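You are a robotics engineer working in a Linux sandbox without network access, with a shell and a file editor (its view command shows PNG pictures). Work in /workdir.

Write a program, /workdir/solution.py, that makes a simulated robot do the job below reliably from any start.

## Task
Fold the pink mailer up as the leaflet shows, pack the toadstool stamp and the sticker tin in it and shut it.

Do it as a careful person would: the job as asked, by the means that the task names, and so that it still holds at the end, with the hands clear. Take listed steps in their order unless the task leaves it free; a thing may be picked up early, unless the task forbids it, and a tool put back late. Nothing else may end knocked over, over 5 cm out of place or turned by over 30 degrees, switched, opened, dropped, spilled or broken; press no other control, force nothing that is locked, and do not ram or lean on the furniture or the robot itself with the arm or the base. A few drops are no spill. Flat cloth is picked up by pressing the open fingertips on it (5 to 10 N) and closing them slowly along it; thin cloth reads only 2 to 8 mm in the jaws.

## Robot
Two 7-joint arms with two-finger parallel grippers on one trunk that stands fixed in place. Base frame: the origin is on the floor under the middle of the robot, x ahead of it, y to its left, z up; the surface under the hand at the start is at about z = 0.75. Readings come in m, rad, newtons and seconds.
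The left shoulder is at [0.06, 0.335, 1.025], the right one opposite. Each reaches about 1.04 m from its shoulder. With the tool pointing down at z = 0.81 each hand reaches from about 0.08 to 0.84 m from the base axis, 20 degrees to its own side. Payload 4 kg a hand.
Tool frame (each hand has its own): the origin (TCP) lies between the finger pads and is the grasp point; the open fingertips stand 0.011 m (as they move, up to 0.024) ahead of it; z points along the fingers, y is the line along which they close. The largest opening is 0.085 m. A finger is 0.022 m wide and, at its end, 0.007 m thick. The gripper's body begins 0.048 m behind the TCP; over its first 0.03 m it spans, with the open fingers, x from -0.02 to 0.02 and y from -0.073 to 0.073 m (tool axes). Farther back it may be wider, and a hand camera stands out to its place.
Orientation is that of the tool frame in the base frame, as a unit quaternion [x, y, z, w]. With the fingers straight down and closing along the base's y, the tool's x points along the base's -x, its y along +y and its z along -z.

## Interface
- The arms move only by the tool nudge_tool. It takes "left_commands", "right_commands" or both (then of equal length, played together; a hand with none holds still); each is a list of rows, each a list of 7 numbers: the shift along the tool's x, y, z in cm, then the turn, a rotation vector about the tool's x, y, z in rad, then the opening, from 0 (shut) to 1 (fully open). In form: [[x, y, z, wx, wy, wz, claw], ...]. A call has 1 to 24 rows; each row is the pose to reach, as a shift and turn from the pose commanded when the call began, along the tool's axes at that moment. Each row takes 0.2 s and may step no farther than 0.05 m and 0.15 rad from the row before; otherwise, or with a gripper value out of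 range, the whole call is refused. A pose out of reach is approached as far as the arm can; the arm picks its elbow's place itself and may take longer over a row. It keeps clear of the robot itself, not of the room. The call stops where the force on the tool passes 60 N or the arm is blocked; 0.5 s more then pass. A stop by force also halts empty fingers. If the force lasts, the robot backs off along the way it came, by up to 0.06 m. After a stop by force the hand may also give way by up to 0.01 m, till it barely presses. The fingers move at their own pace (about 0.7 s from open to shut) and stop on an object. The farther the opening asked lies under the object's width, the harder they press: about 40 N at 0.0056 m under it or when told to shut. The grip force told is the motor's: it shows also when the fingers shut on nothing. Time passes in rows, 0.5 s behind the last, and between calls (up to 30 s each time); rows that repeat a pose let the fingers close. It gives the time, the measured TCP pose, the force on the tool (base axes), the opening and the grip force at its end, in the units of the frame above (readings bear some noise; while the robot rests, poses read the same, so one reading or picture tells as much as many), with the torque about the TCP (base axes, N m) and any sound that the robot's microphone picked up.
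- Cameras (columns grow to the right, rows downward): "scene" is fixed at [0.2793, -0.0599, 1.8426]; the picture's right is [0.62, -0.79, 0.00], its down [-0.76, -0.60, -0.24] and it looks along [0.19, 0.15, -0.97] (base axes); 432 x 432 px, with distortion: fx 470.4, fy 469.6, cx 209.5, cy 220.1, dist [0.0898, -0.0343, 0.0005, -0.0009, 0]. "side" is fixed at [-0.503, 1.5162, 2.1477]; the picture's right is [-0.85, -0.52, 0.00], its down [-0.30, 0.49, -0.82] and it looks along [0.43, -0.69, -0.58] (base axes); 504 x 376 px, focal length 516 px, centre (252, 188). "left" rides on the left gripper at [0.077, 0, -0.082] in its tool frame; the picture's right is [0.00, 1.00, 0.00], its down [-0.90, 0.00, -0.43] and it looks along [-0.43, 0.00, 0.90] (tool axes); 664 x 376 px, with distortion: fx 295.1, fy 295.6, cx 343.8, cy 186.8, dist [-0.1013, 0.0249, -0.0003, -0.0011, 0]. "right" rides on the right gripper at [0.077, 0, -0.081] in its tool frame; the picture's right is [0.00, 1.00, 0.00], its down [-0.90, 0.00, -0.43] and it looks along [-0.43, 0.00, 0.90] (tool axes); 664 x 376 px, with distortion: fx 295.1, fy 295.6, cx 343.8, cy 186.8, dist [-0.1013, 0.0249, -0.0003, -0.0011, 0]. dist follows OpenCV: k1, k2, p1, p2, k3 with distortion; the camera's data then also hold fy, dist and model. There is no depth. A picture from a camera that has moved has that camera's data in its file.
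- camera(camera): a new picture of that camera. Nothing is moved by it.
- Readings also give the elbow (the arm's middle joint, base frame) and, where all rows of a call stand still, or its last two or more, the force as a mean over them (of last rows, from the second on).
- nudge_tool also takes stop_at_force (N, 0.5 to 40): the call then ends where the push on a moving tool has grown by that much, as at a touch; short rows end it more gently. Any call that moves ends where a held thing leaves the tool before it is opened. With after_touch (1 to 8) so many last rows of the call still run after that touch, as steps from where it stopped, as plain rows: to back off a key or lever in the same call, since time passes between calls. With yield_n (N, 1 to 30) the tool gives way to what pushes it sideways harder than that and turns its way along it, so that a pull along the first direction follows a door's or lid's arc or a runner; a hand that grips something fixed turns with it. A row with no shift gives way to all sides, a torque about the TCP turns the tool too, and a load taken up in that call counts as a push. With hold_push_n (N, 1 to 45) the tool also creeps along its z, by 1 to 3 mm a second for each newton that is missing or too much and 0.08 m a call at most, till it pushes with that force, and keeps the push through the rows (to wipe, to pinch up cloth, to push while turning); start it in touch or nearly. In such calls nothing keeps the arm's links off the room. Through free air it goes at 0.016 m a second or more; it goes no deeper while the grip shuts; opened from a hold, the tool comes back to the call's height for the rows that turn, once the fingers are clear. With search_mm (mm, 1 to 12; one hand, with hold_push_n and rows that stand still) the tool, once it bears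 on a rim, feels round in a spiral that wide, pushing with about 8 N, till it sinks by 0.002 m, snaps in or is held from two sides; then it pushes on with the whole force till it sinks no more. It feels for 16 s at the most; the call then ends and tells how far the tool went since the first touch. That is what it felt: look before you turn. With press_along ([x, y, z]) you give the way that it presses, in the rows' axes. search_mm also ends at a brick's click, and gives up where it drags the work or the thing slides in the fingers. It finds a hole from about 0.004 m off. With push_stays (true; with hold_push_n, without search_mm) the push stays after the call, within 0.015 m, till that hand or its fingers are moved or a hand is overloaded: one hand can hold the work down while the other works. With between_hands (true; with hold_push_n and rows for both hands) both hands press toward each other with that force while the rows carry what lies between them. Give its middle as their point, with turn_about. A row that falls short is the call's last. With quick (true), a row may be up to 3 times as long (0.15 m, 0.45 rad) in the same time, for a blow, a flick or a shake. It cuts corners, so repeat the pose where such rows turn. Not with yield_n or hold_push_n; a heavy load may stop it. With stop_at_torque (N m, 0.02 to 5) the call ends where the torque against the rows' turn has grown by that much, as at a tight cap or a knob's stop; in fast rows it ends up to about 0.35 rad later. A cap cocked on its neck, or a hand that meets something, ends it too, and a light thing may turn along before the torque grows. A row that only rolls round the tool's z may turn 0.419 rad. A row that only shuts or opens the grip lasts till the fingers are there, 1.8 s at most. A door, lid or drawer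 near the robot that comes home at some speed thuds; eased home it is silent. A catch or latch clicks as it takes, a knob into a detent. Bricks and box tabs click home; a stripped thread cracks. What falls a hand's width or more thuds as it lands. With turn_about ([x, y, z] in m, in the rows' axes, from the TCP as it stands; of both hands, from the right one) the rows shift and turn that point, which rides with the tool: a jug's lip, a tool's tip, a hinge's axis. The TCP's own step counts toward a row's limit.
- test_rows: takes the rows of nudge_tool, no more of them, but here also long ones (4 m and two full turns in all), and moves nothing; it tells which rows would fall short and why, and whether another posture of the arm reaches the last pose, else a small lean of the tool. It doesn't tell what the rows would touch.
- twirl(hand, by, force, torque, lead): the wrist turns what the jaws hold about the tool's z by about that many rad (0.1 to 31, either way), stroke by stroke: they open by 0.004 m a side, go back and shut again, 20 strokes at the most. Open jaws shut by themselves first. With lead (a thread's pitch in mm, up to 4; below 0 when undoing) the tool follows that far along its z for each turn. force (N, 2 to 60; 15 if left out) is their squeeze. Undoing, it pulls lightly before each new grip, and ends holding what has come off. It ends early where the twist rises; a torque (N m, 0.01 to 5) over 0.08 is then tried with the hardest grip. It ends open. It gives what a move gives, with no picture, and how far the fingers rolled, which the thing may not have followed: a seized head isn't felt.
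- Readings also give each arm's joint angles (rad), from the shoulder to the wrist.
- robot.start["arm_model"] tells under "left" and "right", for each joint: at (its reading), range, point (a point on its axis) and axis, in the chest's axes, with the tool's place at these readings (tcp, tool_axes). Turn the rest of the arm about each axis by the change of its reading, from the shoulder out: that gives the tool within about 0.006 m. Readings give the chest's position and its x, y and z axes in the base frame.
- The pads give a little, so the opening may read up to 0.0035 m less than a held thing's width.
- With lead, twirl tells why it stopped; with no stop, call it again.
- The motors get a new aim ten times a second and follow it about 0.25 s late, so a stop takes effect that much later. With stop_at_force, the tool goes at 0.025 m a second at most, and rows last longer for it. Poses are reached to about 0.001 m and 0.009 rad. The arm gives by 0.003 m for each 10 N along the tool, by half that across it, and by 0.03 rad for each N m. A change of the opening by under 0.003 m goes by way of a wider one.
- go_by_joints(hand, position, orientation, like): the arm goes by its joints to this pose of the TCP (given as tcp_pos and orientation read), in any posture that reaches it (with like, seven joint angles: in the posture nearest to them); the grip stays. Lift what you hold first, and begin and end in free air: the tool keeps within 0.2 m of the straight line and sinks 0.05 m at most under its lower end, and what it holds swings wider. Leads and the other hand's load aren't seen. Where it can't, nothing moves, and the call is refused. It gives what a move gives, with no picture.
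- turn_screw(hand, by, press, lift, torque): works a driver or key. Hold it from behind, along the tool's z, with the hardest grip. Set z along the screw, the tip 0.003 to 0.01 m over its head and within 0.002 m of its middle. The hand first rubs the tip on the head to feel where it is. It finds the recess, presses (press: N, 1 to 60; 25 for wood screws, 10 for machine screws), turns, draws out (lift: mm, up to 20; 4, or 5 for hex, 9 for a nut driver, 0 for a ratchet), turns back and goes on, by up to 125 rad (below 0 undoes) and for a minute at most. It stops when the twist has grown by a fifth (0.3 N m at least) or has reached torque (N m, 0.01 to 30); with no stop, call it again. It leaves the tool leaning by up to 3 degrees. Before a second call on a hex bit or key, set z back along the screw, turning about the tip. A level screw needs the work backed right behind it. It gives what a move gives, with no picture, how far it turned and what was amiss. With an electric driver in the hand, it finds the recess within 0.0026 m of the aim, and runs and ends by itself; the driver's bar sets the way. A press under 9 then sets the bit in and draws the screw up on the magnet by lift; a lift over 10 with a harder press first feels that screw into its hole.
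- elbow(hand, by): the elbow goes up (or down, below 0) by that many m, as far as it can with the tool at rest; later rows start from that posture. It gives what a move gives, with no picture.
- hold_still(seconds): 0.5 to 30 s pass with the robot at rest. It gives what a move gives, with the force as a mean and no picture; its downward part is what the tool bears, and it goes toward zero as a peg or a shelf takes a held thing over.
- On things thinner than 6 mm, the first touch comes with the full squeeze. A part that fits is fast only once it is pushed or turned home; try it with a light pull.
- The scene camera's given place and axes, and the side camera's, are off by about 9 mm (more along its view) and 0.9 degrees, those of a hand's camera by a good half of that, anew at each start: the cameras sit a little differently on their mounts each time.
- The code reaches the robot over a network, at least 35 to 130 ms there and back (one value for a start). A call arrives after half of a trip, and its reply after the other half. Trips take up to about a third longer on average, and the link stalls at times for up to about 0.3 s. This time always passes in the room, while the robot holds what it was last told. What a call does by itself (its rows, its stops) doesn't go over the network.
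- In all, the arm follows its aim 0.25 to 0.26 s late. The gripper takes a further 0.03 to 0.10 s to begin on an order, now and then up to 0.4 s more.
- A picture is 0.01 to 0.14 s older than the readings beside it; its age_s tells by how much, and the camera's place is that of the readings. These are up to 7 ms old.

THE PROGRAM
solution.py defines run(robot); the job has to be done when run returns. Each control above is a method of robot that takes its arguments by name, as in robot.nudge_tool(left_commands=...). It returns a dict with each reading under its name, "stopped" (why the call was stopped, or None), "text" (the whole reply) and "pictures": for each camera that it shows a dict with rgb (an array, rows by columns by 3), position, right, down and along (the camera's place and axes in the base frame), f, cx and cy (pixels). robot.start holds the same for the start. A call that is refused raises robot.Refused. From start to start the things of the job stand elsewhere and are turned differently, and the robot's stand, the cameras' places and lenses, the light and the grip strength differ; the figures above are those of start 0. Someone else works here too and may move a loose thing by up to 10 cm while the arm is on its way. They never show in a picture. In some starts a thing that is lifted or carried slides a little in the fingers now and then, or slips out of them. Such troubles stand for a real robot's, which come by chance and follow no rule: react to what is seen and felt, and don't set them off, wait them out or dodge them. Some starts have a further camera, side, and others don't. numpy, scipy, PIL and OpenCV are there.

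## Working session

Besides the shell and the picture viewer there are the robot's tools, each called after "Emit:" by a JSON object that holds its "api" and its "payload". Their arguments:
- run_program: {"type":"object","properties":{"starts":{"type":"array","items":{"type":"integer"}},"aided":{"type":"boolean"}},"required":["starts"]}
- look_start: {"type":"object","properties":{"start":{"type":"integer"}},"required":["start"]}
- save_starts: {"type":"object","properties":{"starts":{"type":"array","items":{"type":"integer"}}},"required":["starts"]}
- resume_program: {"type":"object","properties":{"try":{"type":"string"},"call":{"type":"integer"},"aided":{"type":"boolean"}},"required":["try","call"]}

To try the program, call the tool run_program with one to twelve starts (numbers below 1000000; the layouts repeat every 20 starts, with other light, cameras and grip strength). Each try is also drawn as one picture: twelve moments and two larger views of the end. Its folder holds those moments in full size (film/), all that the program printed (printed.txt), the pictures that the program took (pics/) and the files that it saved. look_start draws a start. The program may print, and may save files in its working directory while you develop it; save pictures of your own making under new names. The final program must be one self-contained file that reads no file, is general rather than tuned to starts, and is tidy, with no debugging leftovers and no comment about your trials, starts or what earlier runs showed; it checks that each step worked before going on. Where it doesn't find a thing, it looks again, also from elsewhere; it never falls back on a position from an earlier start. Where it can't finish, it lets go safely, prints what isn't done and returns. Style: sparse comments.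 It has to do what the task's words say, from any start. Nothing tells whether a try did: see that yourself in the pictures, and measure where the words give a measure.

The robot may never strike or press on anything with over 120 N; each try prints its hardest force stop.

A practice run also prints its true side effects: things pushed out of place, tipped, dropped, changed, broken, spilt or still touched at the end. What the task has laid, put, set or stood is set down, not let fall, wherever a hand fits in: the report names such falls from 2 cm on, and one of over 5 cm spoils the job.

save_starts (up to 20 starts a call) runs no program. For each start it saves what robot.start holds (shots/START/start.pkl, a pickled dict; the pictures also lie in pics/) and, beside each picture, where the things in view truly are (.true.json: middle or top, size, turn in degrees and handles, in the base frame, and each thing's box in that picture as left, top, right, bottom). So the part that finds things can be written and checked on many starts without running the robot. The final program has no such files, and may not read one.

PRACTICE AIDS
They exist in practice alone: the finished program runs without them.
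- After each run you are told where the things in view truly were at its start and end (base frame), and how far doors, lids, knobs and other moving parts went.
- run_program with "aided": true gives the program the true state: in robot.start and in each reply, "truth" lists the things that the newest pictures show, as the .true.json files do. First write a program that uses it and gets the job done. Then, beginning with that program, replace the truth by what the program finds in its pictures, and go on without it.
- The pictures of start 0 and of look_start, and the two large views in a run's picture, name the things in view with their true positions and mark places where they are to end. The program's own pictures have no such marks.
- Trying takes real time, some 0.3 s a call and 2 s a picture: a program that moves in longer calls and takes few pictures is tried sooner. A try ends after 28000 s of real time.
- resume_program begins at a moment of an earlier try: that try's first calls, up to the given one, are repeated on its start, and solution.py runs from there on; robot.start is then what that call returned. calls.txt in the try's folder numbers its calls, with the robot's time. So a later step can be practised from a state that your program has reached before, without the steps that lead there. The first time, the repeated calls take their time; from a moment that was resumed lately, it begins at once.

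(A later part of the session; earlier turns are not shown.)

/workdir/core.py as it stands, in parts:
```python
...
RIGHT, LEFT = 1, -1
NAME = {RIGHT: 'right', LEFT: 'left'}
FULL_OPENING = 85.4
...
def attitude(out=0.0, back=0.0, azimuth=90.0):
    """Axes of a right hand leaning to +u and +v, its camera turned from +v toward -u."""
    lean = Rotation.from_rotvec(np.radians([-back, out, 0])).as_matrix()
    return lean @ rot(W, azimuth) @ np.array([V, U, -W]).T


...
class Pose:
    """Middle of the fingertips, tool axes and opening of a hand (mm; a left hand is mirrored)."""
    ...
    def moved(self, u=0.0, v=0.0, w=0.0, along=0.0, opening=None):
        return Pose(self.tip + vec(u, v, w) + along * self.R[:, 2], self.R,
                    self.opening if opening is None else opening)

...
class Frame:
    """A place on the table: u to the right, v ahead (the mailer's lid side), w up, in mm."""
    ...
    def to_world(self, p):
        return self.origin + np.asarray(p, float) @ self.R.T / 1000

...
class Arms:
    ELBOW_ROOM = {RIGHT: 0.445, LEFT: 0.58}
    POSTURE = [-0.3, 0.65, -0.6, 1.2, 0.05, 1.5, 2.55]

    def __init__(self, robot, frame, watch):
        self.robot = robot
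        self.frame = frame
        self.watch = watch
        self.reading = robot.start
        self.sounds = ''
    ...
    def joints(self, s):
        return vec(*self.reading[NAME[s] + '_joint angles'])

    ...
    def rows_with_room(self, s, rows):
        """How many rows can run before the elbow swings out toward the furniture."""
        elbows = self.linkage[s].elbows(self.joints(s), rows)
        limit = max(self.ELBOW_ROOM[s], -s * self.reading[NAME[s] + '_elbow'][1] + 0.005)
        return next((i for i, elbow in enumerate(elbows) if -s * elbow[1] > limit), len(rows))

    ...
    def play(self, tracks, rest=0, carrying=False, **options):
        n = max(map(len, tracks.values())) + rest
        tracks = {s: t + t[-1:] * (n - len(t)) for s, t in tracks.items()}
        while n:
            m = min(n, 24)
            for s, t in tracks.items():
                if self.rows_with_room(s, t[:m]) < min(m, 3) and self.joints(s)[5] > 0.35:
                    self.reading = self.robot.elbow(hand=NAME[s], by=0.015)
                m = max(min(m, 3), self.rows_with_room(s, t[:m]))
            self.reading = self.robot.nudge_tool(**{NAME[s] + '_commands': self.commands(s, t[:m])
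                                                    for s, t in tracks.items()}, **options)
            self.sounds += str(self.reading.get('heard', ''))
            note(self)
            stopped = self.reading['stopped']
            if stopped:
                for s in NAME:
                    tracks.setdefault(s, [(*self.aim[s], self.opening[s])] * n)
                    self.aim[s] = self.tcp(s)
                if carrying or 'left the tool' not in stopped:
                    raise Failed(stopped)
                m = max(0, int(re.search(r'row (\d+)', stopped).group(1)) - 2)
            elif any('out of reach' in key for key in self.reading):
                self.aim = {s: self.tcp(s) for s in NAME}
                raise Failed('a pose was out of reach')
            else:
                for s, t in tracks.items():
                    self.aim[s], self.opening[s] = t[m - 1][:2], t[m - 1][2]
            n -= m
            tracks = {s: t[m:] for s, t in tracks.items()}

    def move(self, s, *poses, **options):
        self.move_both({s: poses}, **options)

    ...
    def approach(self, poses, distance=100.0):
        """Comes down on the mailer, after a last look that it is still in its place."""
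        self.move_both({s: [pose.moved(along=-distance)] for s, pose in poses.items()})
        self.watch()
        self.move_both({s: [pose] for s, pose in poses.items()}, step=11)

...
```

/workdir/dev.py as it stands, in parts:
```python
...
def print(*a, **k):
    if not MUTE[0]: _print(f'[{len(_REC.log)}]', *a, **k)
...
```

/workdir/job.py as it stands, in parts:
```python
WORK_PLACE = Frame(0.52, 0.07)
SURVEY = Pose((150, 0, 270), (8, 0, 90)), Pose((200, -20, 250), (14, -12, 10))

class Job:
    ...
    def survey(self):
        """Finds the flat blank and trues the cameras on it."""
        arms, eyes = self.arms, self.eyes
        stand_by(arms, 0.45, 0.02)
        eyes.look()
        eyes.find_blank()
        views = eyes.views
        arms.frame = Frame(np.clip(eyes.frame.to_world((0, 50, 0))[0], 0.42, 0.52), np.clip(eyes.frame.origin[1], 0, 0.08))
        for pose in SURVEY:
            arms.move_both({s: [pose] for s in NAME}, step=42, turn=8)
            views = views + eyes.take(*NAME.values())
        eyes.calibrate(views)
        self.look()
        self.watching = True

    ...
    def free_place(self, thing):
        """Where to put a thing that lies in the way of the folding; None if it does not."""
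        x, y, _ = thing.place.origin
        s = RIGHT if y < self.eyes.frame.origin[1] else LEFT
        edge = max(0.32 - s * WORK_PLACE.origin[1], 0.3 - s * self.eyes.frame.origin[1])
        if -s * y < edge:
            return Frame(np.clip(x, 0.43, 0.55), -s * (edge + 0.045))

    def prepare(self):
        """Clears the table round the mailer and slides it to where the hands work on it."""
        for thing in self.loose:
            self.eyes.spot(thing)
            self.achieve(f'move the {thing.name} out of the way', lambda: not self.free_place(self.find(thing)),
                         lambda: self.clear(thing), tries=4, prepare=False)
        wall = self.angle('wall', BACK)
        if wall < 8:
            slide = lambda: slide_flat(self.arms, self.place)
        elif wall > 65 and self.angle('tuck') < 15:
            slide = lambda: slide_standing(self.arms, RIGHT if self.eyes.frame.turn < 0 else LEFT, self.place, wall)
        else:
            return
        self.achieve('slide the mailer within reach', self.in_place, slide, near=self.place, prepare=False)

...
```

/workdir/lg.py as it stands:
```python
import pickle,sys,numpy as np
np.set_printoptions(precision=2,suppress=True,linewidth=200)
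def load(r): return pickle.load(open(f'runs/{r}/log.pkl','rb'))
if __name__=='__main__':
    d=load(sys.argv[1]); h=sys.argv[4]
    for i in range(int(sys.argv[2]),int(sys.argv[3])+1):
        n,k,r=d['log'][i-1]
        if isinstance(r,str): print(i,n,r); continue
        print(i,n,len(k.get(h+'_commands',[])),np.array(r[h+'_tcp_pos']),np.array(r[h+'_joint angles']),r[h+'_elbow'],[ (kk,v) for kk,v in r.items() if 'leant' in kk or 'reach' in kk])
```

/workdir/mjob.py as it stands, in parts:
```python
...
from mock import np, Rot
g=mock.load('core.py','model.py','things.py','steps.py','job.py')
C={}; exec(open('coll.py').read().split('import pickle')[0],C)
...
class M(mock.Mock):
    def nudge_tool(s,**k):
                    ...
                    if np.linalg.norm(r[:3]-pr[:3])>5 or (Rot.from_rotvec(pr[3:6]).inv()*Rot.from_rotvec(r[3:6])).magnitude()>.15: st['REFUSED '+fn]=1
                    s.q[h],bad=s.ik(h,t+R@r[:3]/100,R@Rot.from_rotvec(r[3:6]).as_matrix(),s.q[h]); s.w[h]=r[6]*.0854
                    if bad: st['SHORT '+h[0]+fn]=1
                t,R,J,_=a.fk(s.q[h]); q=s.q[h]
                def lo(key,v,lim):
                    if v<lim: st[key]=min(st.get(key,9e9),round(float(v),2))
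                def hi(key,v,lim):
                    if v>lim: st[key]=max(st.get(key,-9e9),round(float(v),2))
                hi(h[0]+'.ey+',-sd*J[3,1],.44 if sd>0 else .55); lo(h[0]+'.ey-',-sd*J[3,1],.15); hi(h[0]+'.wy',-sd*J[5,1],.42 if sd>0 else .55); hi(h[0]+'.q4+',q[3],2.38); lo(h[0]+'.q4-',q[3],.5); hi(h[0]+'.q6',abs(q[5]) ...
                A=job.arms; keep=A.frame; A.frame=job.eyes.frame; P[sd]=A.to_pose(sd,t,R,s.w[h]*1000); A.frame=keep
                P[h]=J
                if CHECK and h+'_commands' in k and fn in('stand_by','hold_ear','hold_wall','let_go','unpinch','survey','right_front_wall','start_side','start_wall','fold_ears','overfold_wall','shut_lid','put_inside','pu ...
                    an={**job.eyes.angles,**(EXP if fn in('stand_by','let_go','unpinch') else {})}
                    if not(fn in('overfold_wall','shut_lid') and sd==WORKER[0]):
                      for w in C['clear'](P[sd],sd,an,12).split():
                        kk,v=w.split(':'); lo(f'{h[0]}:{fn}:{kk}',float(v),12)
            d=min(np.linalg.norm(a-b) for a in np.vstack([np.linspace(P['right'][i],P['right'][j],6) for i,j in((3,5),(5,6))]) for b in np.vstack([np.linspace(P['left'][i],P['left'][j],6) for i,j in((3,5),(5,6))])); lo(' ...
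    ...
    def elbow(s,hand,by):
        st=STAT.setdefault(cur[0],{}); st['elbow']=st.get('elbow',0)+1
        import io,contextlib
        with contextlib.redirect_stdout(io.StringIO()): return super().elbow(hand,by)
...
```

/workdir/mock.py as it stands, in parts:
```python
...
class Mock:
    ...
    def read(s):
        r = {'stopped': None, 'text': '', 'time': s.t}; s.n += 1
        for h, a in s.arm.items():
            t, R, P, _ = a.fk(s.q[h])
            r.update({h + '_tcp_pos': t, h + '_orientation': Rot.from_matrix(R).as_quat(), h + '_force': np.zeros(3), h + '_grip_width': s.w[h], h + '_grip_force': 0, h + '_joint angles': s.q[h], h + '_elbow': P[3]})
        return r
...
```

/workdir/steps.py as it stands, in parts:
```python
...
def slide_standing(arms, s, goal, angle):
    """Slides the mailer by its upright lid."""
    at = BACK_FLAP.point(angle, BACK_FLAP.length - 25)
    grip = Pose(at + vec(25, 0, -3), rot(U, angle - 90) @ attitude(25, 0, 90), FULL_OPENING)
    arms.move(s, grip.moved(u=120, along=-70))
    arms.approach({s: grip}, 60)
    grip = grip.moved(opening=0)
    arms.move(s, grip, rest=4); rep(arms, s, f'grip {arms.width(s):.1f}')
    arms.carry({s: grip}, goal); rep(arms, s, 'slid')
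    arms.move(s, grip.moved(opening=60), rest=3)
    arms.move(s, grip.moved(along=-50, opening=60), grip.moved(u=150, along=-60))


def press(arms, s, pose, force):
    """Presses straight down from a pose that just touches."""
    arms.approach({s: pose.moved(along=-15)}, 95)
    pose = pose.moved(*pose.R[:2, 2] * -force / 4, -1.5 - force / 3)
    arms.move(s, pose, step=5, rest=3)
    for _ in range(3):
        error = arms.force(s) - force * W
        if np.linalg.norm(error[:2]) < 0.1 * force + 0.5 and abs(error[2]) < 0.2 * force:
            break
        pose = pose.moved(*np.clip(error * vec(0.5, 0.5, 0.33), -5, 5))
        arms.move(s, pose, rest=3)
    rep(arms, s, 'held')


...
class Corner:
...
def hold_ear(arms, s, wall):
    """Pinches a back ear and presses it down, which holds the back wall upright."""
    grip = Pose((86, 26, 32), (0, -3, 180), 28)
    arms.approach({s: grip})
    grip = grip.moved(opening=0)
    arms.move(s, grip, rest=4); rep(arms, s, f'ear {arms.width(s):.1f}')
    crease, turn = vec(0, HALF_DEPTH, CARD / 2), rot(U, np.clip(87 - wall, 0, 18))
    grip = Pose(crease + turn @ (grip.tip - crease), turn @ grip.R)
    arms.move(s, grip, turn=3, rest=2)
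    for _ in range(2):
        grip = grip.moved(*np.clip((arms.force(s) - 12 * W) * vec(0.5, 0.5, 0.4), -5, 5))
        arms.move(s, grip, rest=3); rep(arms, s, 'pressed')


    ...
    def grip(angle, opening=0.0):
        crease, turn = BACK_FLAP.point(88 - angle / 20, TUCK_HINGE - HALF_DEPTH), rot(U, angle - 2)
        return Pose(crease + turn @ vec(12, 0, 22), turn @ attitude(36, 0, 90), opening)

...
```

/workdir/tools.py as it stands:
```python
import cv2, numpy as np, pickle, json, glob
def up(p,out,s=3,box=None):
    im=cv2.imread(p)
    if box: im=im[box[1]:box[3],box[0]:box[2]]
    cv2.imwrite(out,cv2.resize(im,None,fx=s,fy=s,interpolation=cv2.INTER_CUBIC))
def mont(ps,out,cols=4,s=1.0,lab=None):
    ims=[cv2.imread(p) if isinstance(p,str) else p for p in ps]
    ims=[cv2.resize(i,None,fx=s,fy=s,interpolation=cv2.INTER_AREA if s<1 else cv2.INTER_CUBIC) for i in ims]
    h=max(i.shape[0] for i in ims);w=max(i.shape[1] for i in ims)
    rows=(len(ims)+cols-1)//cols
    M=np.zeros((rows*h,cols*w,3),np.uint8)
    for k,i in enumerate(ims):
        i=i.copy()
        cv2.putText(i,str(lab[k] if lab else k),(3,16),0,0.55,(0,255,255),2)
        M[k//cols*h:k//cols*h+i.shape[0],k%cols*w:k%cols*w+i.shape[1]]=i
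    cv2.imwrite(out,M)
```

```bash
cd /workdir && sed -i 's/        if isinstance(r,str): print(i,n,r); continue/        if isinstance(r,str) or h+"_tcp_pos" not in r: print(i,n); continue/' lg.py; python3 lg.py 027_start9 91 106 left; python3 lg.py 027_start15 60 82 left | grep -v camera; python3 - <<'E'
import pickle
d=pickle.load(open('/workdir/shots/9/start.pkl','rb'))
print(d['arm_model']['left']['range'],d['arm_model']['right']['range'])
E
```

```text
91 nudge_tool 21 [0.5  0.11 1.01] [-0.18  0.7  -0.73  1.27 -0.04  1.41  1.76] [0.3201, 0.3852, 1.349] []
92 nudge_tool 0 [0.5  0.11 1.01] [-0.19  0.7  -0.73  1.27 -0.04  1.41  1.76] [0.3201, 0.3852, 1.349] []
93 nudge_tool 8 [0.43 0.22 1.02] [-0.57  0.52 -0.95  1.56  0.07  1.37  2.47] [0.2286, 0.4485, 1.392] []
94 go_by_joints 0 [0.44 0.22 1.02] [-0.57  0.52 -0.95  1.56  0.07  1.37  2.47] [0.2286, 0.4485, 1.392] []
95 camera
96 camera
97 camera
98 nudge_tool 19 [0.3  0.11 1.01] [-0.6  -0.4  -0.88  2.24 -0.69  0.86  0.64] [-0.0862, 0.244, 1.4126] []
99 nudge_tool 5 [0.4  0.04 1.  ] [-1.44 -0.36 -1.75  1.97 -0.74  0.8   0.62] [0.0267, 0.1811, 1.4172] []
100 camera
101 nudge_tool 6 [0.42 0.02 0.95] [-1.65 -0.47 -1.96  2.01 -0.96  0.72  0.81] [0.0623, 0.1324, 1.3962] []
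102 nudge_tool 5 [0.42 0.03 0.96] [-1.6  -0.44 -1.91  2.01 -0.92  0.73  0.77] [0.0538, 0.1449, 1.4038] []
103 nudge_tool 22 [0.59 0.11 0.96] [-2.65 -0.79 -2.38  1.21 -0.94  1.53  1.84] [0.3199, 0.1709, 1.3151] []
104 nudge_tool 4 [0.59 0.1  0.95] [-2.65 -0.8  -2.38  1.21 -0.94  1.52  1.84] [0.3215, 0.1707, 1.3129] []
105 nudge_tool 8 [0.6  0.28 1.01] [-2.96 -0.76 -2.34  1.09 -0.86  1.76  2.05] [0.3465, 0.2625, 1.3284] []
106 nudge_tool 11 [0.54 0.31 1.02] [-3.06 -0.64 -2.65  1.16 -0.5   1.71  3.06] [0.3105, 0.2939, 1.3581] [('left hand out of reach, approached as far as the arm can', 'row 11 (row 11: joint 1, 7 at its end (1 is at the shoulder); short by 0.009 m and 0.14 rad)')]
62 nudge_tool 20 [0.3  0.11 1.01] [-0.21 -0.27 -0.7   2.24 -0.44  0.72  0.32] [-0.053, 0.3136, 1.43] []
63 nudge_tool 5 [0.4  0.04 1.  ] [-0.11  0.21 -0.91  1.97  0.26  0.61 -0.38] [0.1408, 0.3474, 1.4364] []
65 nudge_tool 6 [0.42 0.02 0.95] [ 0.11  0.34 -0.72  2.01  0.48  0.47 -0.58] [0.1953, 0.3197, 1.4246] []
66 nudge_tool 5 [0.42 0.03 0.96] [ 0.07  0.3  -0.76  2.01  0.44  0.49 -0.55] [0.1847, 0.3297, 1.4271] []
67 nudge_tool 23 [0.59 0.11 0.96] [-0.31  0.99 -1.18  1.18  0.48  1.27  0.91] [0.3871, 0.4446, 1.2605] []
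68 nudge_tool 4 [0.59 0.1  0.95] [-0.31  0.99 -1.17  1.19  0.48  1.26  0.91] [0.3914, 0.4437, 1.2616] []
69 nudge_tool 8 [0.6  0.28 1.01] [-0.6   0.96 -1.26  1.06  0.46  1.55  1.16] [0.3375, 0.5323, 1.27] []
70 nudge_tool 11 [0.53 0.31 1.02] [-0.67  1.03 -1.53  1.16  0.69  1.76  2.23] [0.3351, 0.5599, 1.244] []
71 go_by_joints 0 [0.53 0.31 1.02] [-0.46  0.68 -0.66  1.17  0.08  1.58  2.7 ] [0.2933, 0.454, 1.3557] []
75 nudge_tool 11 [0.51 0.16 0.87] [-0.34  0.69 -0.51  1.78 -0.39  0.73  1.78] [0.3096, 0.4247, 1.3535] []
77 nudge_tool 9 [0.51 0.11 0.79] [-0.22  0.86 -0.51  1.81 -0.41  0.49  1.8 ] [0.3687, 0.4032, 1.2997] []
78 nudge_tool 9 [0.51 0.11 0.78] [-0.21  0.9  -0.52  1.82 -0.4   0.46  1.81] [0.3784, 0.4055, 1.2891] []
79 nudge_tool 4 [0.51 0.11 0.78] [-0.24  0.9  -0.54  1.83 -0.4   0.44  1.83] [0.3805, 0.4099, 1.2871] []
80 nudge_tool 0 [0.51 0.11 0.78] [-0.24  0.9  -0.54  1.83 -0.4   0.44  1.83] [0.3805, 0.4099, 1.2871] []
81 nudge_tool 0 [0.51 0.11 0.78] [-0.24  0.9  -0.54  1.83 -0.4   0.44  1.83] [0.3805, 0.4099, 1.2871] []
82 nudge_tool 0 [0.51 0.11 0.78] [-0.24  0.9  -0.54  1.83 -0.4   0.44  1.83] [0.3805, 0.4099, 1.2871] []
[[-3.05433, 3.05433], [-2.19911, 2.19911], [-3.05433, 3.05433], [0.03491, 2.53073], [-3.05433, 3.05433], [-2.04204, 2.04204], [-3.05433, 3.05433]] [[-3.05433, 3.05433], [-2.19911, 2.19911], [-3.05433, 3.05433], [0.03491, 2.53073], [-3.05433, 3.05433], [-2.04204, 2.04204], [-3.05433, 3.05433]]
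```

```bash
cd /workdir && cat mshort.sh; python3 - <<'E'
import re
s=open('core.py').read()
s=s.replace("""                if self.rows_with_room(s, t[:m]) < min(m, 3) and self.joints(s)[5] > 0.35:
                    self.reading = self.robot.elbow(hand=NAME[s], by=0.015)
                m = max(min(m, 3), self.rows_with_room(s, t[:m]))
""","""                for _ in range(3):
                    if self.rows_with_room(s, t[:m]) < min(m, 3) and self.joints(s)[5] > 0.35:
                        self.reading = self.robot.elbow(hand=NAME[s], by=0.02)
                m = max(1, self.rows_with_room(s, t[:m]))
""").replace("RIGHT: 0.445","RIGHT: 0.43")
open('core.py','w').write(s)
s=open('job.py').read()
s=s.replace("slide_standing(self.arms, RIGHT if self.eyes.frame.turn < 0 else LEFT,","slide_standing(self.arms, LEFT if self.eyes.frame.turn < 0 else RIGHT,")
open('job.py','w').write(s)
s=open('steps.py').read()
s=s.replace("np.clip(87 - wall, 0, 18)","np.clip(90 - wall, 0, 20)")
open('steps.py','w').write(s)
s=open('mjob.py').read()
s=s.replace("lo(h[0]+'.q6-',q[5],0)","lo(h[0]+'.q6-',q[5],0); lo(h[0]+'.q2-',q[1],.2)").replace(".44 if sd>0",".435 if sd>0")
open('mjob.py','w').write(s)
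E
python3 mjob.py 9; python3 mjob.py 1
```

```text
for i in "$@"; do echo "== $i"; python3 mjob.py $i "Job.fold_ears=Job.fold_sides=Job.shut=lambda s:0" 2>&1 | grep -v "front wall\|^time\|is folded"; done
The mailer is folded, packed and shut.
survey                       l.q2-=0.04 r.q2-=0.05
slide the mailer within reac r.q4-=0.4 r.q6=2.04 SHORT rslide_standing=1
lift the front wall          arms=0.16 r.ey-=0.04
stand the front wall up      r.ey-=0.05
fold the right ears in       elbow=1 r.q7=3.05 r.ey+=0.44 r.ey-=0.13 r.q6-=-0.0
fold the left ears in        l.ey+=0.57 l.q2-=0.18 l.q4+=2.41 l.q6-=-0.17
lift the right outer wall    elbow=1
lift the left outer wall     l.ey+=0.56
click the right inner wall h arms=0.13
click the left inner wall ho arms=0.16
pack the sticker tin         r.ey-=0.15
fold the right wing          arms=0.17
fold the left wing           arms=0.17
crease the tuck flap         r.q6-=-1.57 arms=0.19
shut the lid                 r.q6-=-0.47 arms=0.2
time 672 calls 306
The mailer is folded, packed and shut.
survey                       elbow=1 l.q2-=0.2
slide the mailer within reac l.q6=2.04 l.q4-=0.28 SHORT lslide_standing=1 l.q7=3.05
lift the back wall           elbow=1
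stand the back wall up       r.ey-=0.13
lift the front wall          arms=0.1 r.ey-=0.02 l.q7=3.05
stand the front wall up      r.ey-=0.05 arms=0.12 l.q7=3.05
fold the right ears in       elbow=1 r.q7=3.05 r.ey+=0.44 r.ey-=0.13 r.q6-=-0.0 arms=0.18 l.q7=3.05
fold the left ears in        l.q7=3.05 l.q6-=-0.34 l.ey+=0.55 l.q4+=2.42 l.q2-=0.17
lift the right outer wall    elbow=1
lift the left outer wall     l.ey+=0.56
click the right inner wall h arms=0.13
click the left inner wall ho arms=0.16
fold the right wing          arms=0.17
fold the left wing           arms=0.17
crease the tuck flap         r.q6-=-1.58 arms=0.19
shut the lid                 r.q6-=-0.45 arms=0.2
time 665 calls 298
```

```bash
cd /workdir && python3 - <<'E'
s=open('job.py').read()
s=s.replace("slide_standing(self.arms, LEFT if self.eyes.frame.turn < 0 else RIGHT,","slide_standing(self.arms, RIGHT if self.eyes.frame.turn < 0 else LEFT,")
s=s.replace("Pose((200, -20, 250), (14, -12, 10))","Pose((200, 0, 250), (14, -4, 15))").replace("(0, 50, 0))[0], 0.42, 0.52)","(0, 50, 0))[0], 0.46, 0.52)")
open('job.py','w').write(s)
s=open('steps.py').read()
s=s.replace("""attitude(25, 0, 90), FULL_OPENING)
    arms.move(s, grip.moved(u=120, along=-70))
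    arms.approach({s: grip}, 60)""","""attitude(8, 0, 90), FULL_OPENING)
    arms.approach({s: grip}, 70)""")
s=s.replace("grip.moved(along=-50, opening=60), grip.moved(u=150, along=-60))","grip.moved(along=-60, opening=60))")
open('steps.py','w').write(s)
E
for i in 9 1 19 6 4; do python3 mjob.py $i | head -9; done
```

```text
The mailer is folded, packed and shut.
stand the back wall up       l.ey-=0.15
lift the front wall          arms=0.14 r.ey-=0.02
stand the front wall up      r.ey-=0.05
fold the right ears in       elbow=1 r.q7=3.05 r.ey+=0.44 r.ey-=0.13 r.q6-=-0.0
fold the left ears in        l.ey+=0.55 l.q2-=0.17 l.q4+=2.4 l.q6-=-0.15
lift the right outer wall    elbow=1
lift the left outer wall     l.ey+=0.56
click the right inner wall h arms=0.13
The mailer is folded, packed and shut.
survey                       elbow=1
slide the mailer within reac r.q4-=0.39
lift the back wall           elbow=1
stand the back wall up       r.ey-=0.14
lift the front wall          arms=0.14 r.ey-=0.04
stand the front wall up      r.ey-=0.04
fold the right ears in       elbow=1 r.q7=3.05 r.ey+=0.44 r.ey-=0.13 r.q6-=-0.0
fold the left ears in        l.ey+=0.56 l.q2-=0.17 l.q4+=2.4 l.q6-=-0.15
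The mailer is folded, packed and shut.
survey                       l.q7=3.05
slide the mailer within reac elbow=1
stand the back wall up       l.ey-=0.15
lift the front wall          arms=0.14 r.ey-=0.03
stand the front wall up      r.ey-=0.05
fold the right ears in       elbow=1 r.q7=3.05 r.ey+=0.44 r.ey-=0.13 r.q6-=-0.0
fold the left ears in        l.ey+=0.55 l.q2-=0.17 l.q4+=2.4 l.q6-=-0.15
lift the right outer wall    elbow=1
The mailer is folded, packed and shut.
survey                       elbow=1
slide the mailer within reac elbow=1
stand the back wall up       l.ey-=0.15
lift the front wall          arms=0.14 r.ey-=0.03
stand the front wall up      r.ey-=0.04
fold the right ears in       elbow=1 r.q7=3.05 r.ey+=0.44 r.ey-=0.13 r.q6-=-0.0
fold the left ears in        l.ey+=0.55 l.q2-=0.17 l.q4+=2.4 l.q6-=-0.15
lift the right outer wall    elbow=1
The mailer is folded, packed and shut.
stand the back wall up       l.ey-=0.15
lift the front wall          arms=0.14 r.ey-=0.03
stand the front wall up      r.ey-=0.05
fold the right ears in       elbow=1 r.q7=3.05 r.ey+=0.44 r.ey-=0.13 r.q6-=-0.0
fold the left ears in        l.ey+=0.55 l.q2-=0.17 l.q4+=2.4 l.q6-=-0.15
lift the right outer wall    elbow=1
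lift the left outer wall     l.ey+=0.56
click the right inner wall h arms=0.13
```

```bash
cd /workdir && cat > showlooks.py <<'E'
import sys,cv2,numpy as np
from lg import load
def looks(d):
    L=d['log']; out=[]
    for i in range(len(L)-2):
        if all(L[i+j][0]=='camera' and L[i+j][1]['camera']==c for j,c in enumerate(('scene','left','right'))): out.append(i)
    return out
if __name__=='__main__':
    d=load(sys.argv[1]); ls=looks(d); print([i+3 for i in ls])
    rows=[]
    for k in map(int,sys.argv[2:]):
        i=ls[k]; P=[d['log'][i+j][2]['pictures'][c]['rgb'] for j,c in enumerate(('scene','left','right'))]
        rows.append(np.hstack([cv2.resize(P[0],(376,376),interpolation=cv2.INTER_AREA),P[1],P[2]]))
    cv2.imwrite('v/a.png',np.vstack(rows)[...,::-1])
E
python3 showlooks.py 027_start1 0 5 9 12
```

```text
[7, 17, 27, 39, 53, 64, 85, 104, 117, 136, 153, 176, 196, 222, 242, 269, 297, 326]
```

View /workdir/v/a.png

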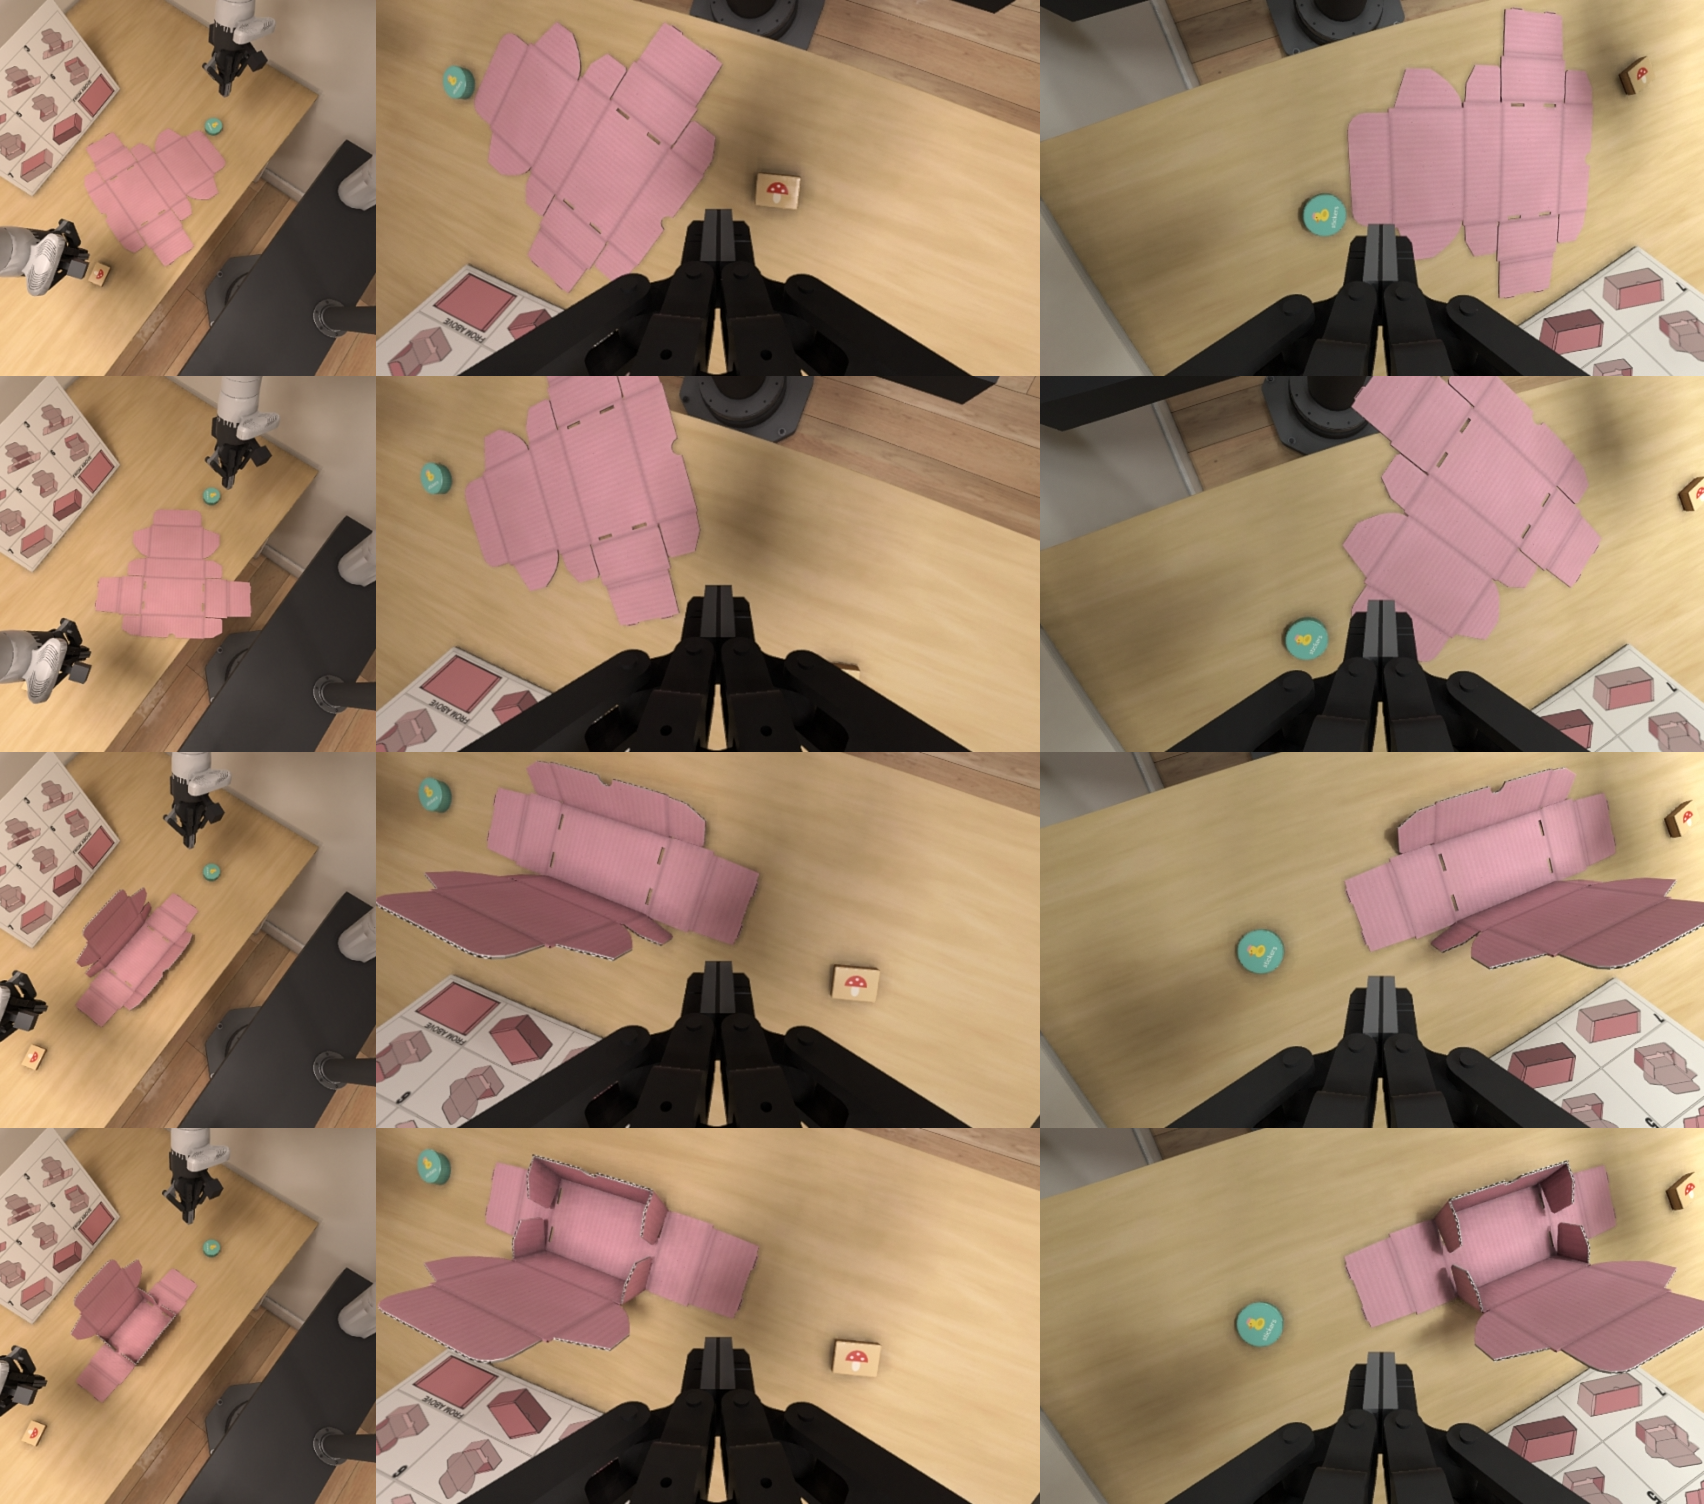

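```bash
cd /workdir && python3 - <<'E'
from tools import *
mont([f'shots/{i}/pics/000_scene.png' for i in range(20)],'v/a.png',5,0.8)
E
```

```text
(no output)
```

View /workdir/v/a.png

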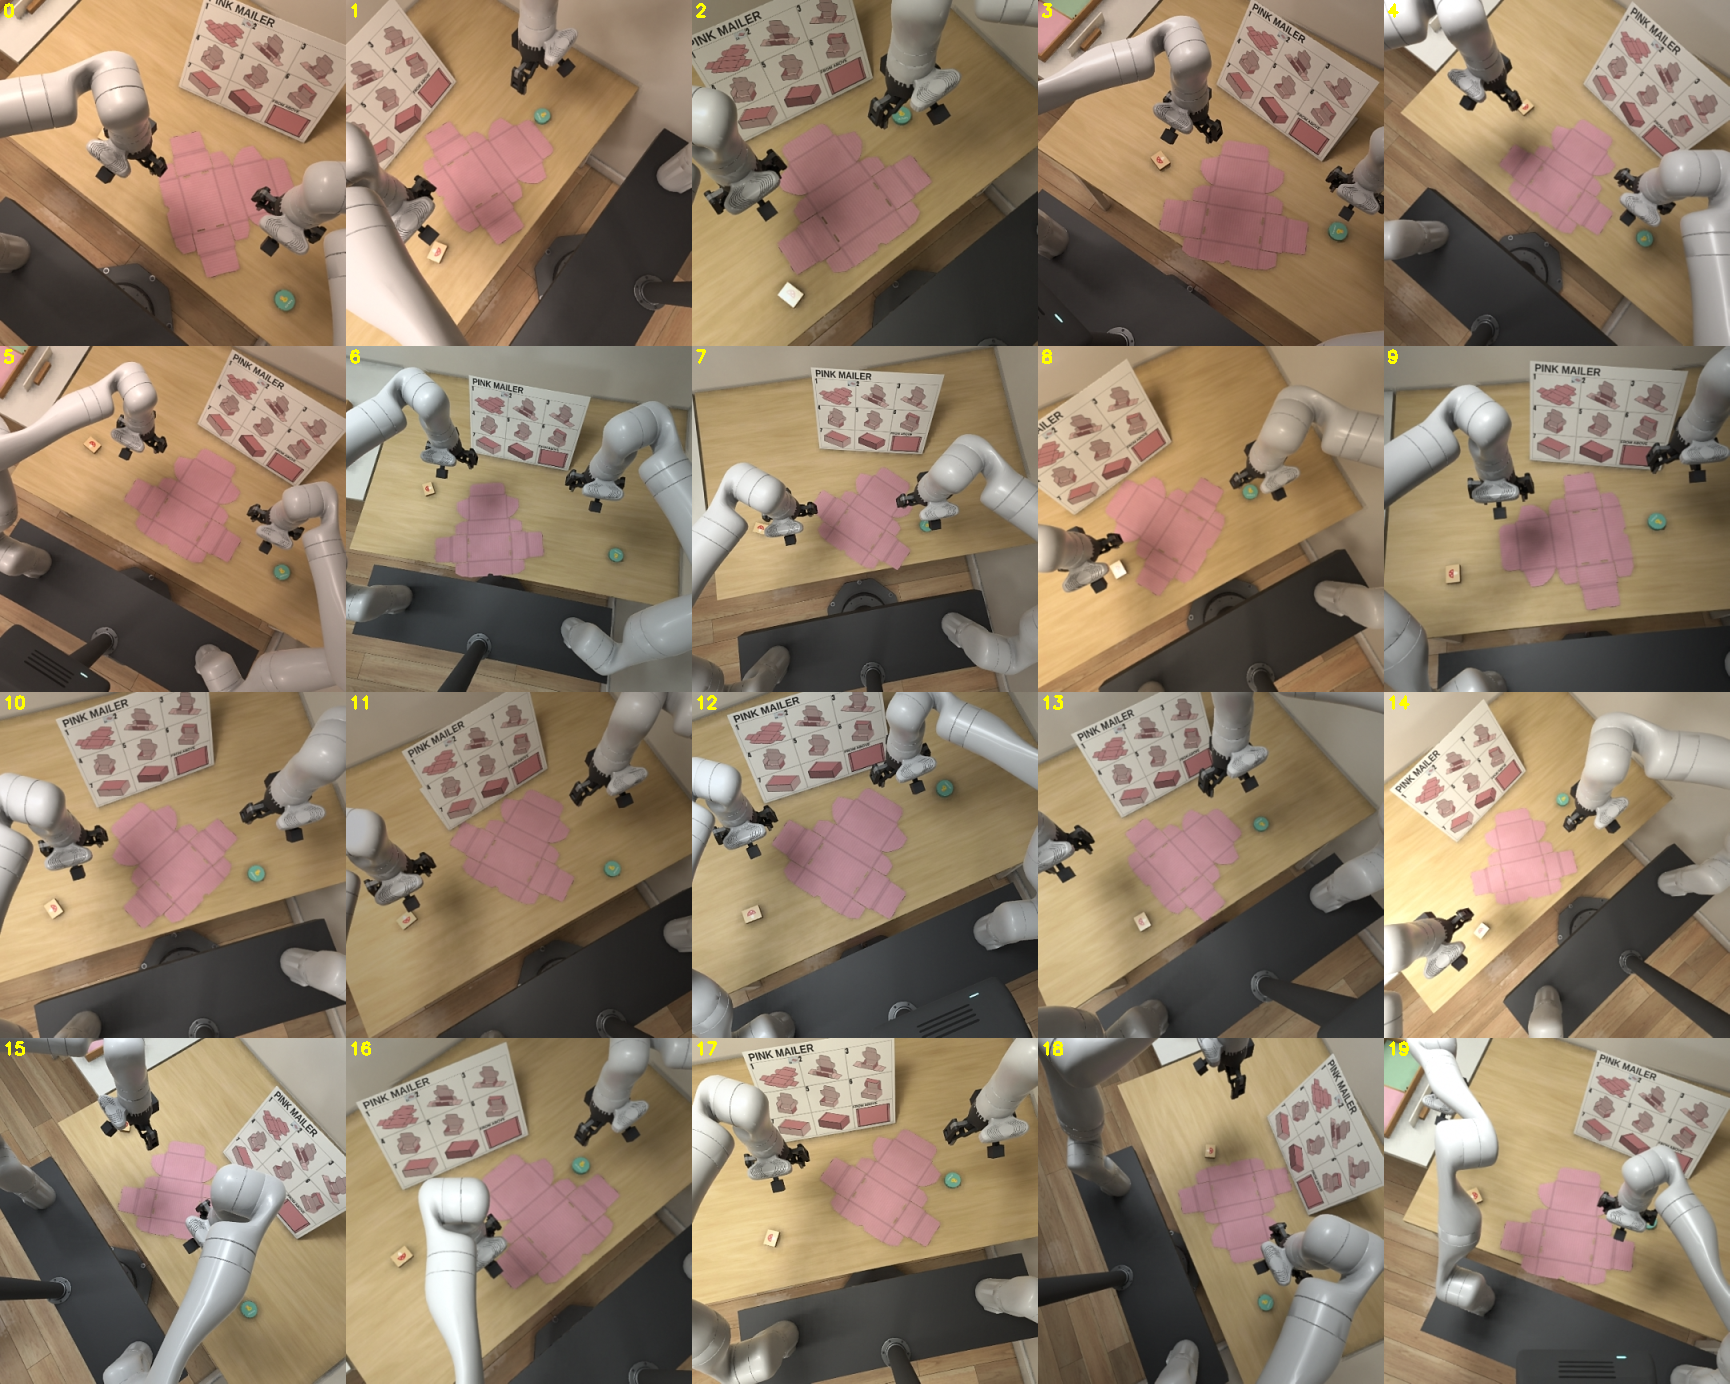

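```bash
cd /workdir && head -22 runs/027_start1/printed.txt | cut -c1-150; python3 - <<'E'
from lg import *
for run in ('027_start1','027_start4','027_start9','027_start15'):
    d=load(run); last={}
    for i,(n,k,r) in enumerate(d['log']):
        if isinstance(r,str): continue
        for t in r.get('truth',[]):
            if t['name'] in('sticker tin','toadstool stamp'):
                v=np.r_[t['centre'],t['yaw']/1000]
                if t['name'] in last and np.abs(v-last[t['name']]).max()>.003: print(run,i+1,n,t['name'],t['centre'],t['yaw'],'tcp',r.get('left_tcp_pos'),r.get('right_tcp_pos'))
                last[t['name']]=v
E
```

```text
[17] look 538,55 253 t0  missing ['right outer wall', 'right wall top', 'right inner wall', 'left inner wall']
[17] > move the toadstool stamp out of the way
[22] picked 29.7 l [-130.3 -197.6    4.1] F [ 0.1 -0.1 -0. ] 538,55 253 t0 
[22] trouble when trying to move the toadstool stamp out of the way: the toadstool stamp is not in the fingers
[27] look 538,55 253 t0  missing ['right outer wall', 'right wall top', 'right inner wall', 'left inner wall']
[27] > move the toadstool stamp out of the way
[32] picked 40.0 l [ -35.1 -172.2    5.2] F [ 0.2 -0.   0.4] 538,55 253 t0 
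[34]   STOP stopped in row 3 (left hand): the held thing left the tool; the commanded pose is now the measured one
[34] trouble when trying to move the toadstool stamp out of the way: stopped in row 3 (left hand): the held thing left the tool; the commanded pose is
[39] look 538,55 253 t0  missing ['right outer wall', 'right wall top', 'right inner wall', 'left inner wall']
[39] > move the toadstool stamp out of the way
[44] picked 40.2 l [ -37.9 -180.5    4.4] F [ 0.1 -0.1  0. ] 538,55 253 t0 
[47] set l [-100.  -365.8    4.6] F [-0.1 -0.1 -0.2] 538,55 253 t0 
[53] look 538,55 253 t0  missing ['right outer wall', 'right wall top', 'right inner wall', 'left inner wall']
[53] > slide the mailer within reach
[57] squeeze r [ 15.6 280.2  -0. ] F [0.1 4.3 1.3] 539,54 253 t0 
[57] squeeze l [  25.4 -122.9   -0.1] F [ 0.2 -4.5  0.3] 539,54 253 t0 
[58] slid r [ 16.7 280.5  -0.4] F [0.4 5.5 0.5] 411,50 -54 t0 
[64] look 411,50 -54 t0  missing ['right front ear', 'right inner wall', 'left back ear', 'left lid wing']
[64] > lift the back wall
[69] held l [ 12.4 -22.5   6.7] F [-0.3 -1.6 22.8] 411,50 -54 t0 
[72] in 2.4 r [ -0.6 282.1  -0.2] F [0.1 3.4 0.6] 411,50 -54 t0 
027_start1 20 nudge_tool toadstool stamp [0.524, 0.25, 0.759] 106.0 tcp [0.4719, 0.2818, 0.7948] [0.5529, -0.1874, 1.0172]
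027_start1 21 nudge_tool toadstool stamp [0.555, 0.23, 0.759] 108.0 tcp [0.4717, 0.283, 0.772] [0.5529, -0.1874, 1.0172]
027_start1 34 nudge_tool toadstool stamp [0.555, 0.24, 0.759] 107.0 tcp [0.5555, 0.2422, 0.7916] [0.5529, -0.1871, 1.0172]
027_start1 45 nudge_tool toadstool stamp [0.555, 0.24, 0.773] 107.0 tcp [0.5551, 0.2384, 0.7896] [0.5528, -0.1874, 1.0172]
027_start1 46 nudge_tool toadstool stamp [0.55, 0.435, 0.772] 107.0 tcp [0.5507, 0.4334, 0.789] [0.5528, -0.1874, 1.0173]
027_start1 47 nudge_tool toadstool stamp [0.55, 0.436, 0.76] 107.0 tcp [0.5505, 0.434, 0.7773] [0.5528, -0.1874, 1.0172]
027_start1 58 nudge_tool sticker tin [0.514, -0.263, 0.758] 130.0 tcp [0.3583, 0.1638, 0.774] [0.5613, -0.1867, 0.7738]
027_start4 22 nudge_tool toadstool stamp [0.603, 0.379, 0.772] 171.0 tcp [0.6018, 0.3794, 0.7897] [0.4527, -0.1622, 1.0175]
027_start4 23 nudge_tool toadstool stamp [0.551, 0.454, 0.772] 171.0 tcp [0.5492, 0.4547, 0.7895] [0.4527, -0.1621, 1.0175]
027_start4 24 nudge_tool toadstool stamp [0.551, 0.454, 0.759] 171.0 tcp [0.5497, 0.4541, 0.7764] [0.4527, -0.1622, 1.0175]
027_start4 37 nudge_tool sticker tin [0.493, -0.228, 0.771] 48.0 tcp [0.4526, 0.3219, 1.0178] [0.493, -0.2284, 0.7886]
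027_start4 38 nudge_tool sticker tin [0.491, -0.295, 0.769] 48.0 tcp [0.4526, 0.3219, 1.0178] [0.4918, -0.2951, 0.7869]
027_start4 39 nudge_tool sticker tin [0.493, -0.295, 0.758] 48.0 tcp [0.4525, 0.322, 1.0178] [0.4929, -0.2954, 0.7764]
027_start4 83 nudge_tool sticker tin [0.493, -0.295, 0.771] 48.0 tcp [0.4349, 0.2225, 1.0174] [0.4925, -0.2949, 0.7879]
027_start4 84 nudge_tool sticker tin [0.494, -0.396, 0.771] 48.0 tcp [0.435, 0.2225, 1.0174] [0.4938, -0.3956, 0.7882]
027_start4 85 nudge_tool sticker tin [0.494, -0.395, 0.759] 48.0 tcp [0.4349, 0.2225, 1.0174] [0.4942, -0.3945, 0.7757]
027_start9 21 nudge_tool sticker tin [0.474, -0.186, 0.771] 130.0 tcp [0.4641, 0.2604, 1.0173] [0.4737, -0.1854, 0.7885]
027_start9 22 nudge_tool sticker tin [0.473, -0.328, 0.771] 130.0 tcp [0.4641, 0.2604, 1.0173] [0.4732, -0.3272, 0.7884]
027_start9 23 nudge_tool sticker tin [0.473, -0.328, 0.758] 130.0 tcp [0.4641, 0.2604, 1.0173] [0.4733, -0.3274, 0.7761]
027_start9 69 nudge_tool sticker tin [0.474, -0.328, 0.772] 130.0 tcp [0.4353, 0.2216, 1.018] [0.4738, -0.3286, 0.7887]
027_start9 71 nudge_tool sticker tin [0.473, -0.395, 0.772] 130.0 tcp [0.4353, 0.2215, 1.018] [0.4731, -0.3961, 0.7888]
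027_start9 72 nudge_tool sticker tin [0.473, -0.395, 0.758] 130.0 tcp [0.4353, 0.2216, 1.018] [0.4731, -0.3953, 0.775]
```

```bash
cd /workdir
python3 - <<'E'
s=open('job.py').read()
s=s.replace("""        edge = max(0.32 - s * WORK_PLACE.origin[1], 0.3 - s * self.eyes.frame.origin[1])
        if -s * y < edge:
            return Frame(np.clip(x, 0.43, 0.55), -s * (edge + 0.045))""","""        edge = np.clip(0.3 - s * self.eyes.frame.to_world((0, 50, 0))[1], *CLEARED[s])
        if -s * y < edge:
            return Frame(np.clip(x, 0.43, 0.55), -s * (edge + 0.035))""")
s=s.replace("SURVEY =","CLEARED = {RIGHT: (0.32, 0.37), LEFT: (0.385, 0.42)}\nSURVEY =")
open('job.py','w').write(s)
E
cat > cstat.py <<'E'
import pickle,json,glob,numpy as np,cv2
exec(open('core.py').read()+open('model.py').read())
def proj(p,X):
    c=(X-p['position'])@np.array([p['right'],p['down'],p['along']]).T
    x=c[:,0]/c[:,2];y=c[:,1]/c[:,2];r=x*x+y*y;k1,k2=p.get('dist',[0,0])[:2]
    s=1+k1*r+k2*r*r
    return np.stack([p['f']*x*s+p['cx'],p.get('fy',p['f'])*y*s+p['cy']],1)
tiles=[]
for i in range(20):
    d=pickle.load(open(f'shots/{i}/start.pkl','rb'))
    for c in ('scene','left'):
        p=d['pictures'][c]; im=cv2.GaussianBlur(p['rgb'].astype('f4'),(0,0),1)+2
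        X=np.array([(x,y,.75) for x in np.arange(.33,.66,.01) for y in np.arange(-.5,.5,.01)])
        q=np.round(proj(p,X)).astype(int); h,w=im.shape[:2]; q=q[(q>=0).all(1)&(q<(w,h)).all(1)]
        S=im[q[:,1],q[:,0]]; S=S[(S[:,1]>50)&(S[:,0]<250)]; b=S[:,2]/S[:,1]
        lo=np.percentile(b,10); wood=np.median(S[b<lo+.07]/S[b<lo+.07,1:2],0)
        L=np.log(im/wood); a=L[...,0]-L[...,1]; b=L[...,2]-L[...,1]
        H=np.histogram2d(b[im[...,1]>45],a[im[...,1]>45],160,[[-.3,.9],[-.5,.7]])[0]
        t=np.clip(np.log1p(H)*36,0,255).astype('u1')[::-1]; t=cv2.cvtColor(t,cv2.COLOR_GRAY2BGR); t[:,67,1]|=80; t[120,:,1]|=80
        tiles.append(t); print(i,c,wood.round(2),end=' | ')
from tools import mont
mont(tiles,'v/a.png',10,1.0,[k//2 for k in range(40)])
E
python3 cstat.py
```

```text
0 scene [1.28 1.   0.68] | 0 left [1.17 1.   0.71] | 1 scene [1.26 1.   0.68] | 1 left [1.21 1.   0.74] | 2 scene [1.18 1.   0.68] | 2 left [1.19 1.   0.67] | 3 scene [1.24 1.   0.7 ] | 3 left [1.18 1.   0.71] | 4 scene [1.18 1.   0.72] | 4 left [1.17 1.   0.74] | 5 scene [1.27 1.   0.7 ] | 5 left [1.14 1.   0.71] | 6 scene [1.11 1.   0.74] | 6 left [1.05 1.   0.76] | 7 scene [1.16 1.   0.73] | 7 left [1.18 1.   0.72] | 8 scene [1.25 1.   0.65] | 8 left [1.14 1.   0.7 ] | 9 scene [1.15 1.   0.73] | 9 left [1.12 1.   0.75] | 10 scene [1.18 1.   0.73] | 10 left [1.2  1.   0.71] | 11 scene [1.2  1.   0.69] | 11 left [1.18 1.   0.7 ] | 12 scene [1.13 1.   0.74] | 12 left [1.17 1.   0.72] | 13 scene [1.15 1.   0.73] | 13 left [1.16 1.   0.71] | 14 scene [1.18 1.   0.71] | 14 left [1.15 1.   0.73] | 15 scene [1.11 1.   0.76] | 15 left [1.15 1.   0.74] | 16 scene [1.14 1.   0.73] | 16 left [1.16 1.   0.74] | 17 scene [1.16 1.   0.71] | 17 left [1.18 1.   0.7 ] | 18 scene [1.13 1.   0.74] | 18 left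 [1.13 1.   0.71] | 19 scene [1.13 1.   0.73] | 19 left [1.14 1.   0.71] | 
```

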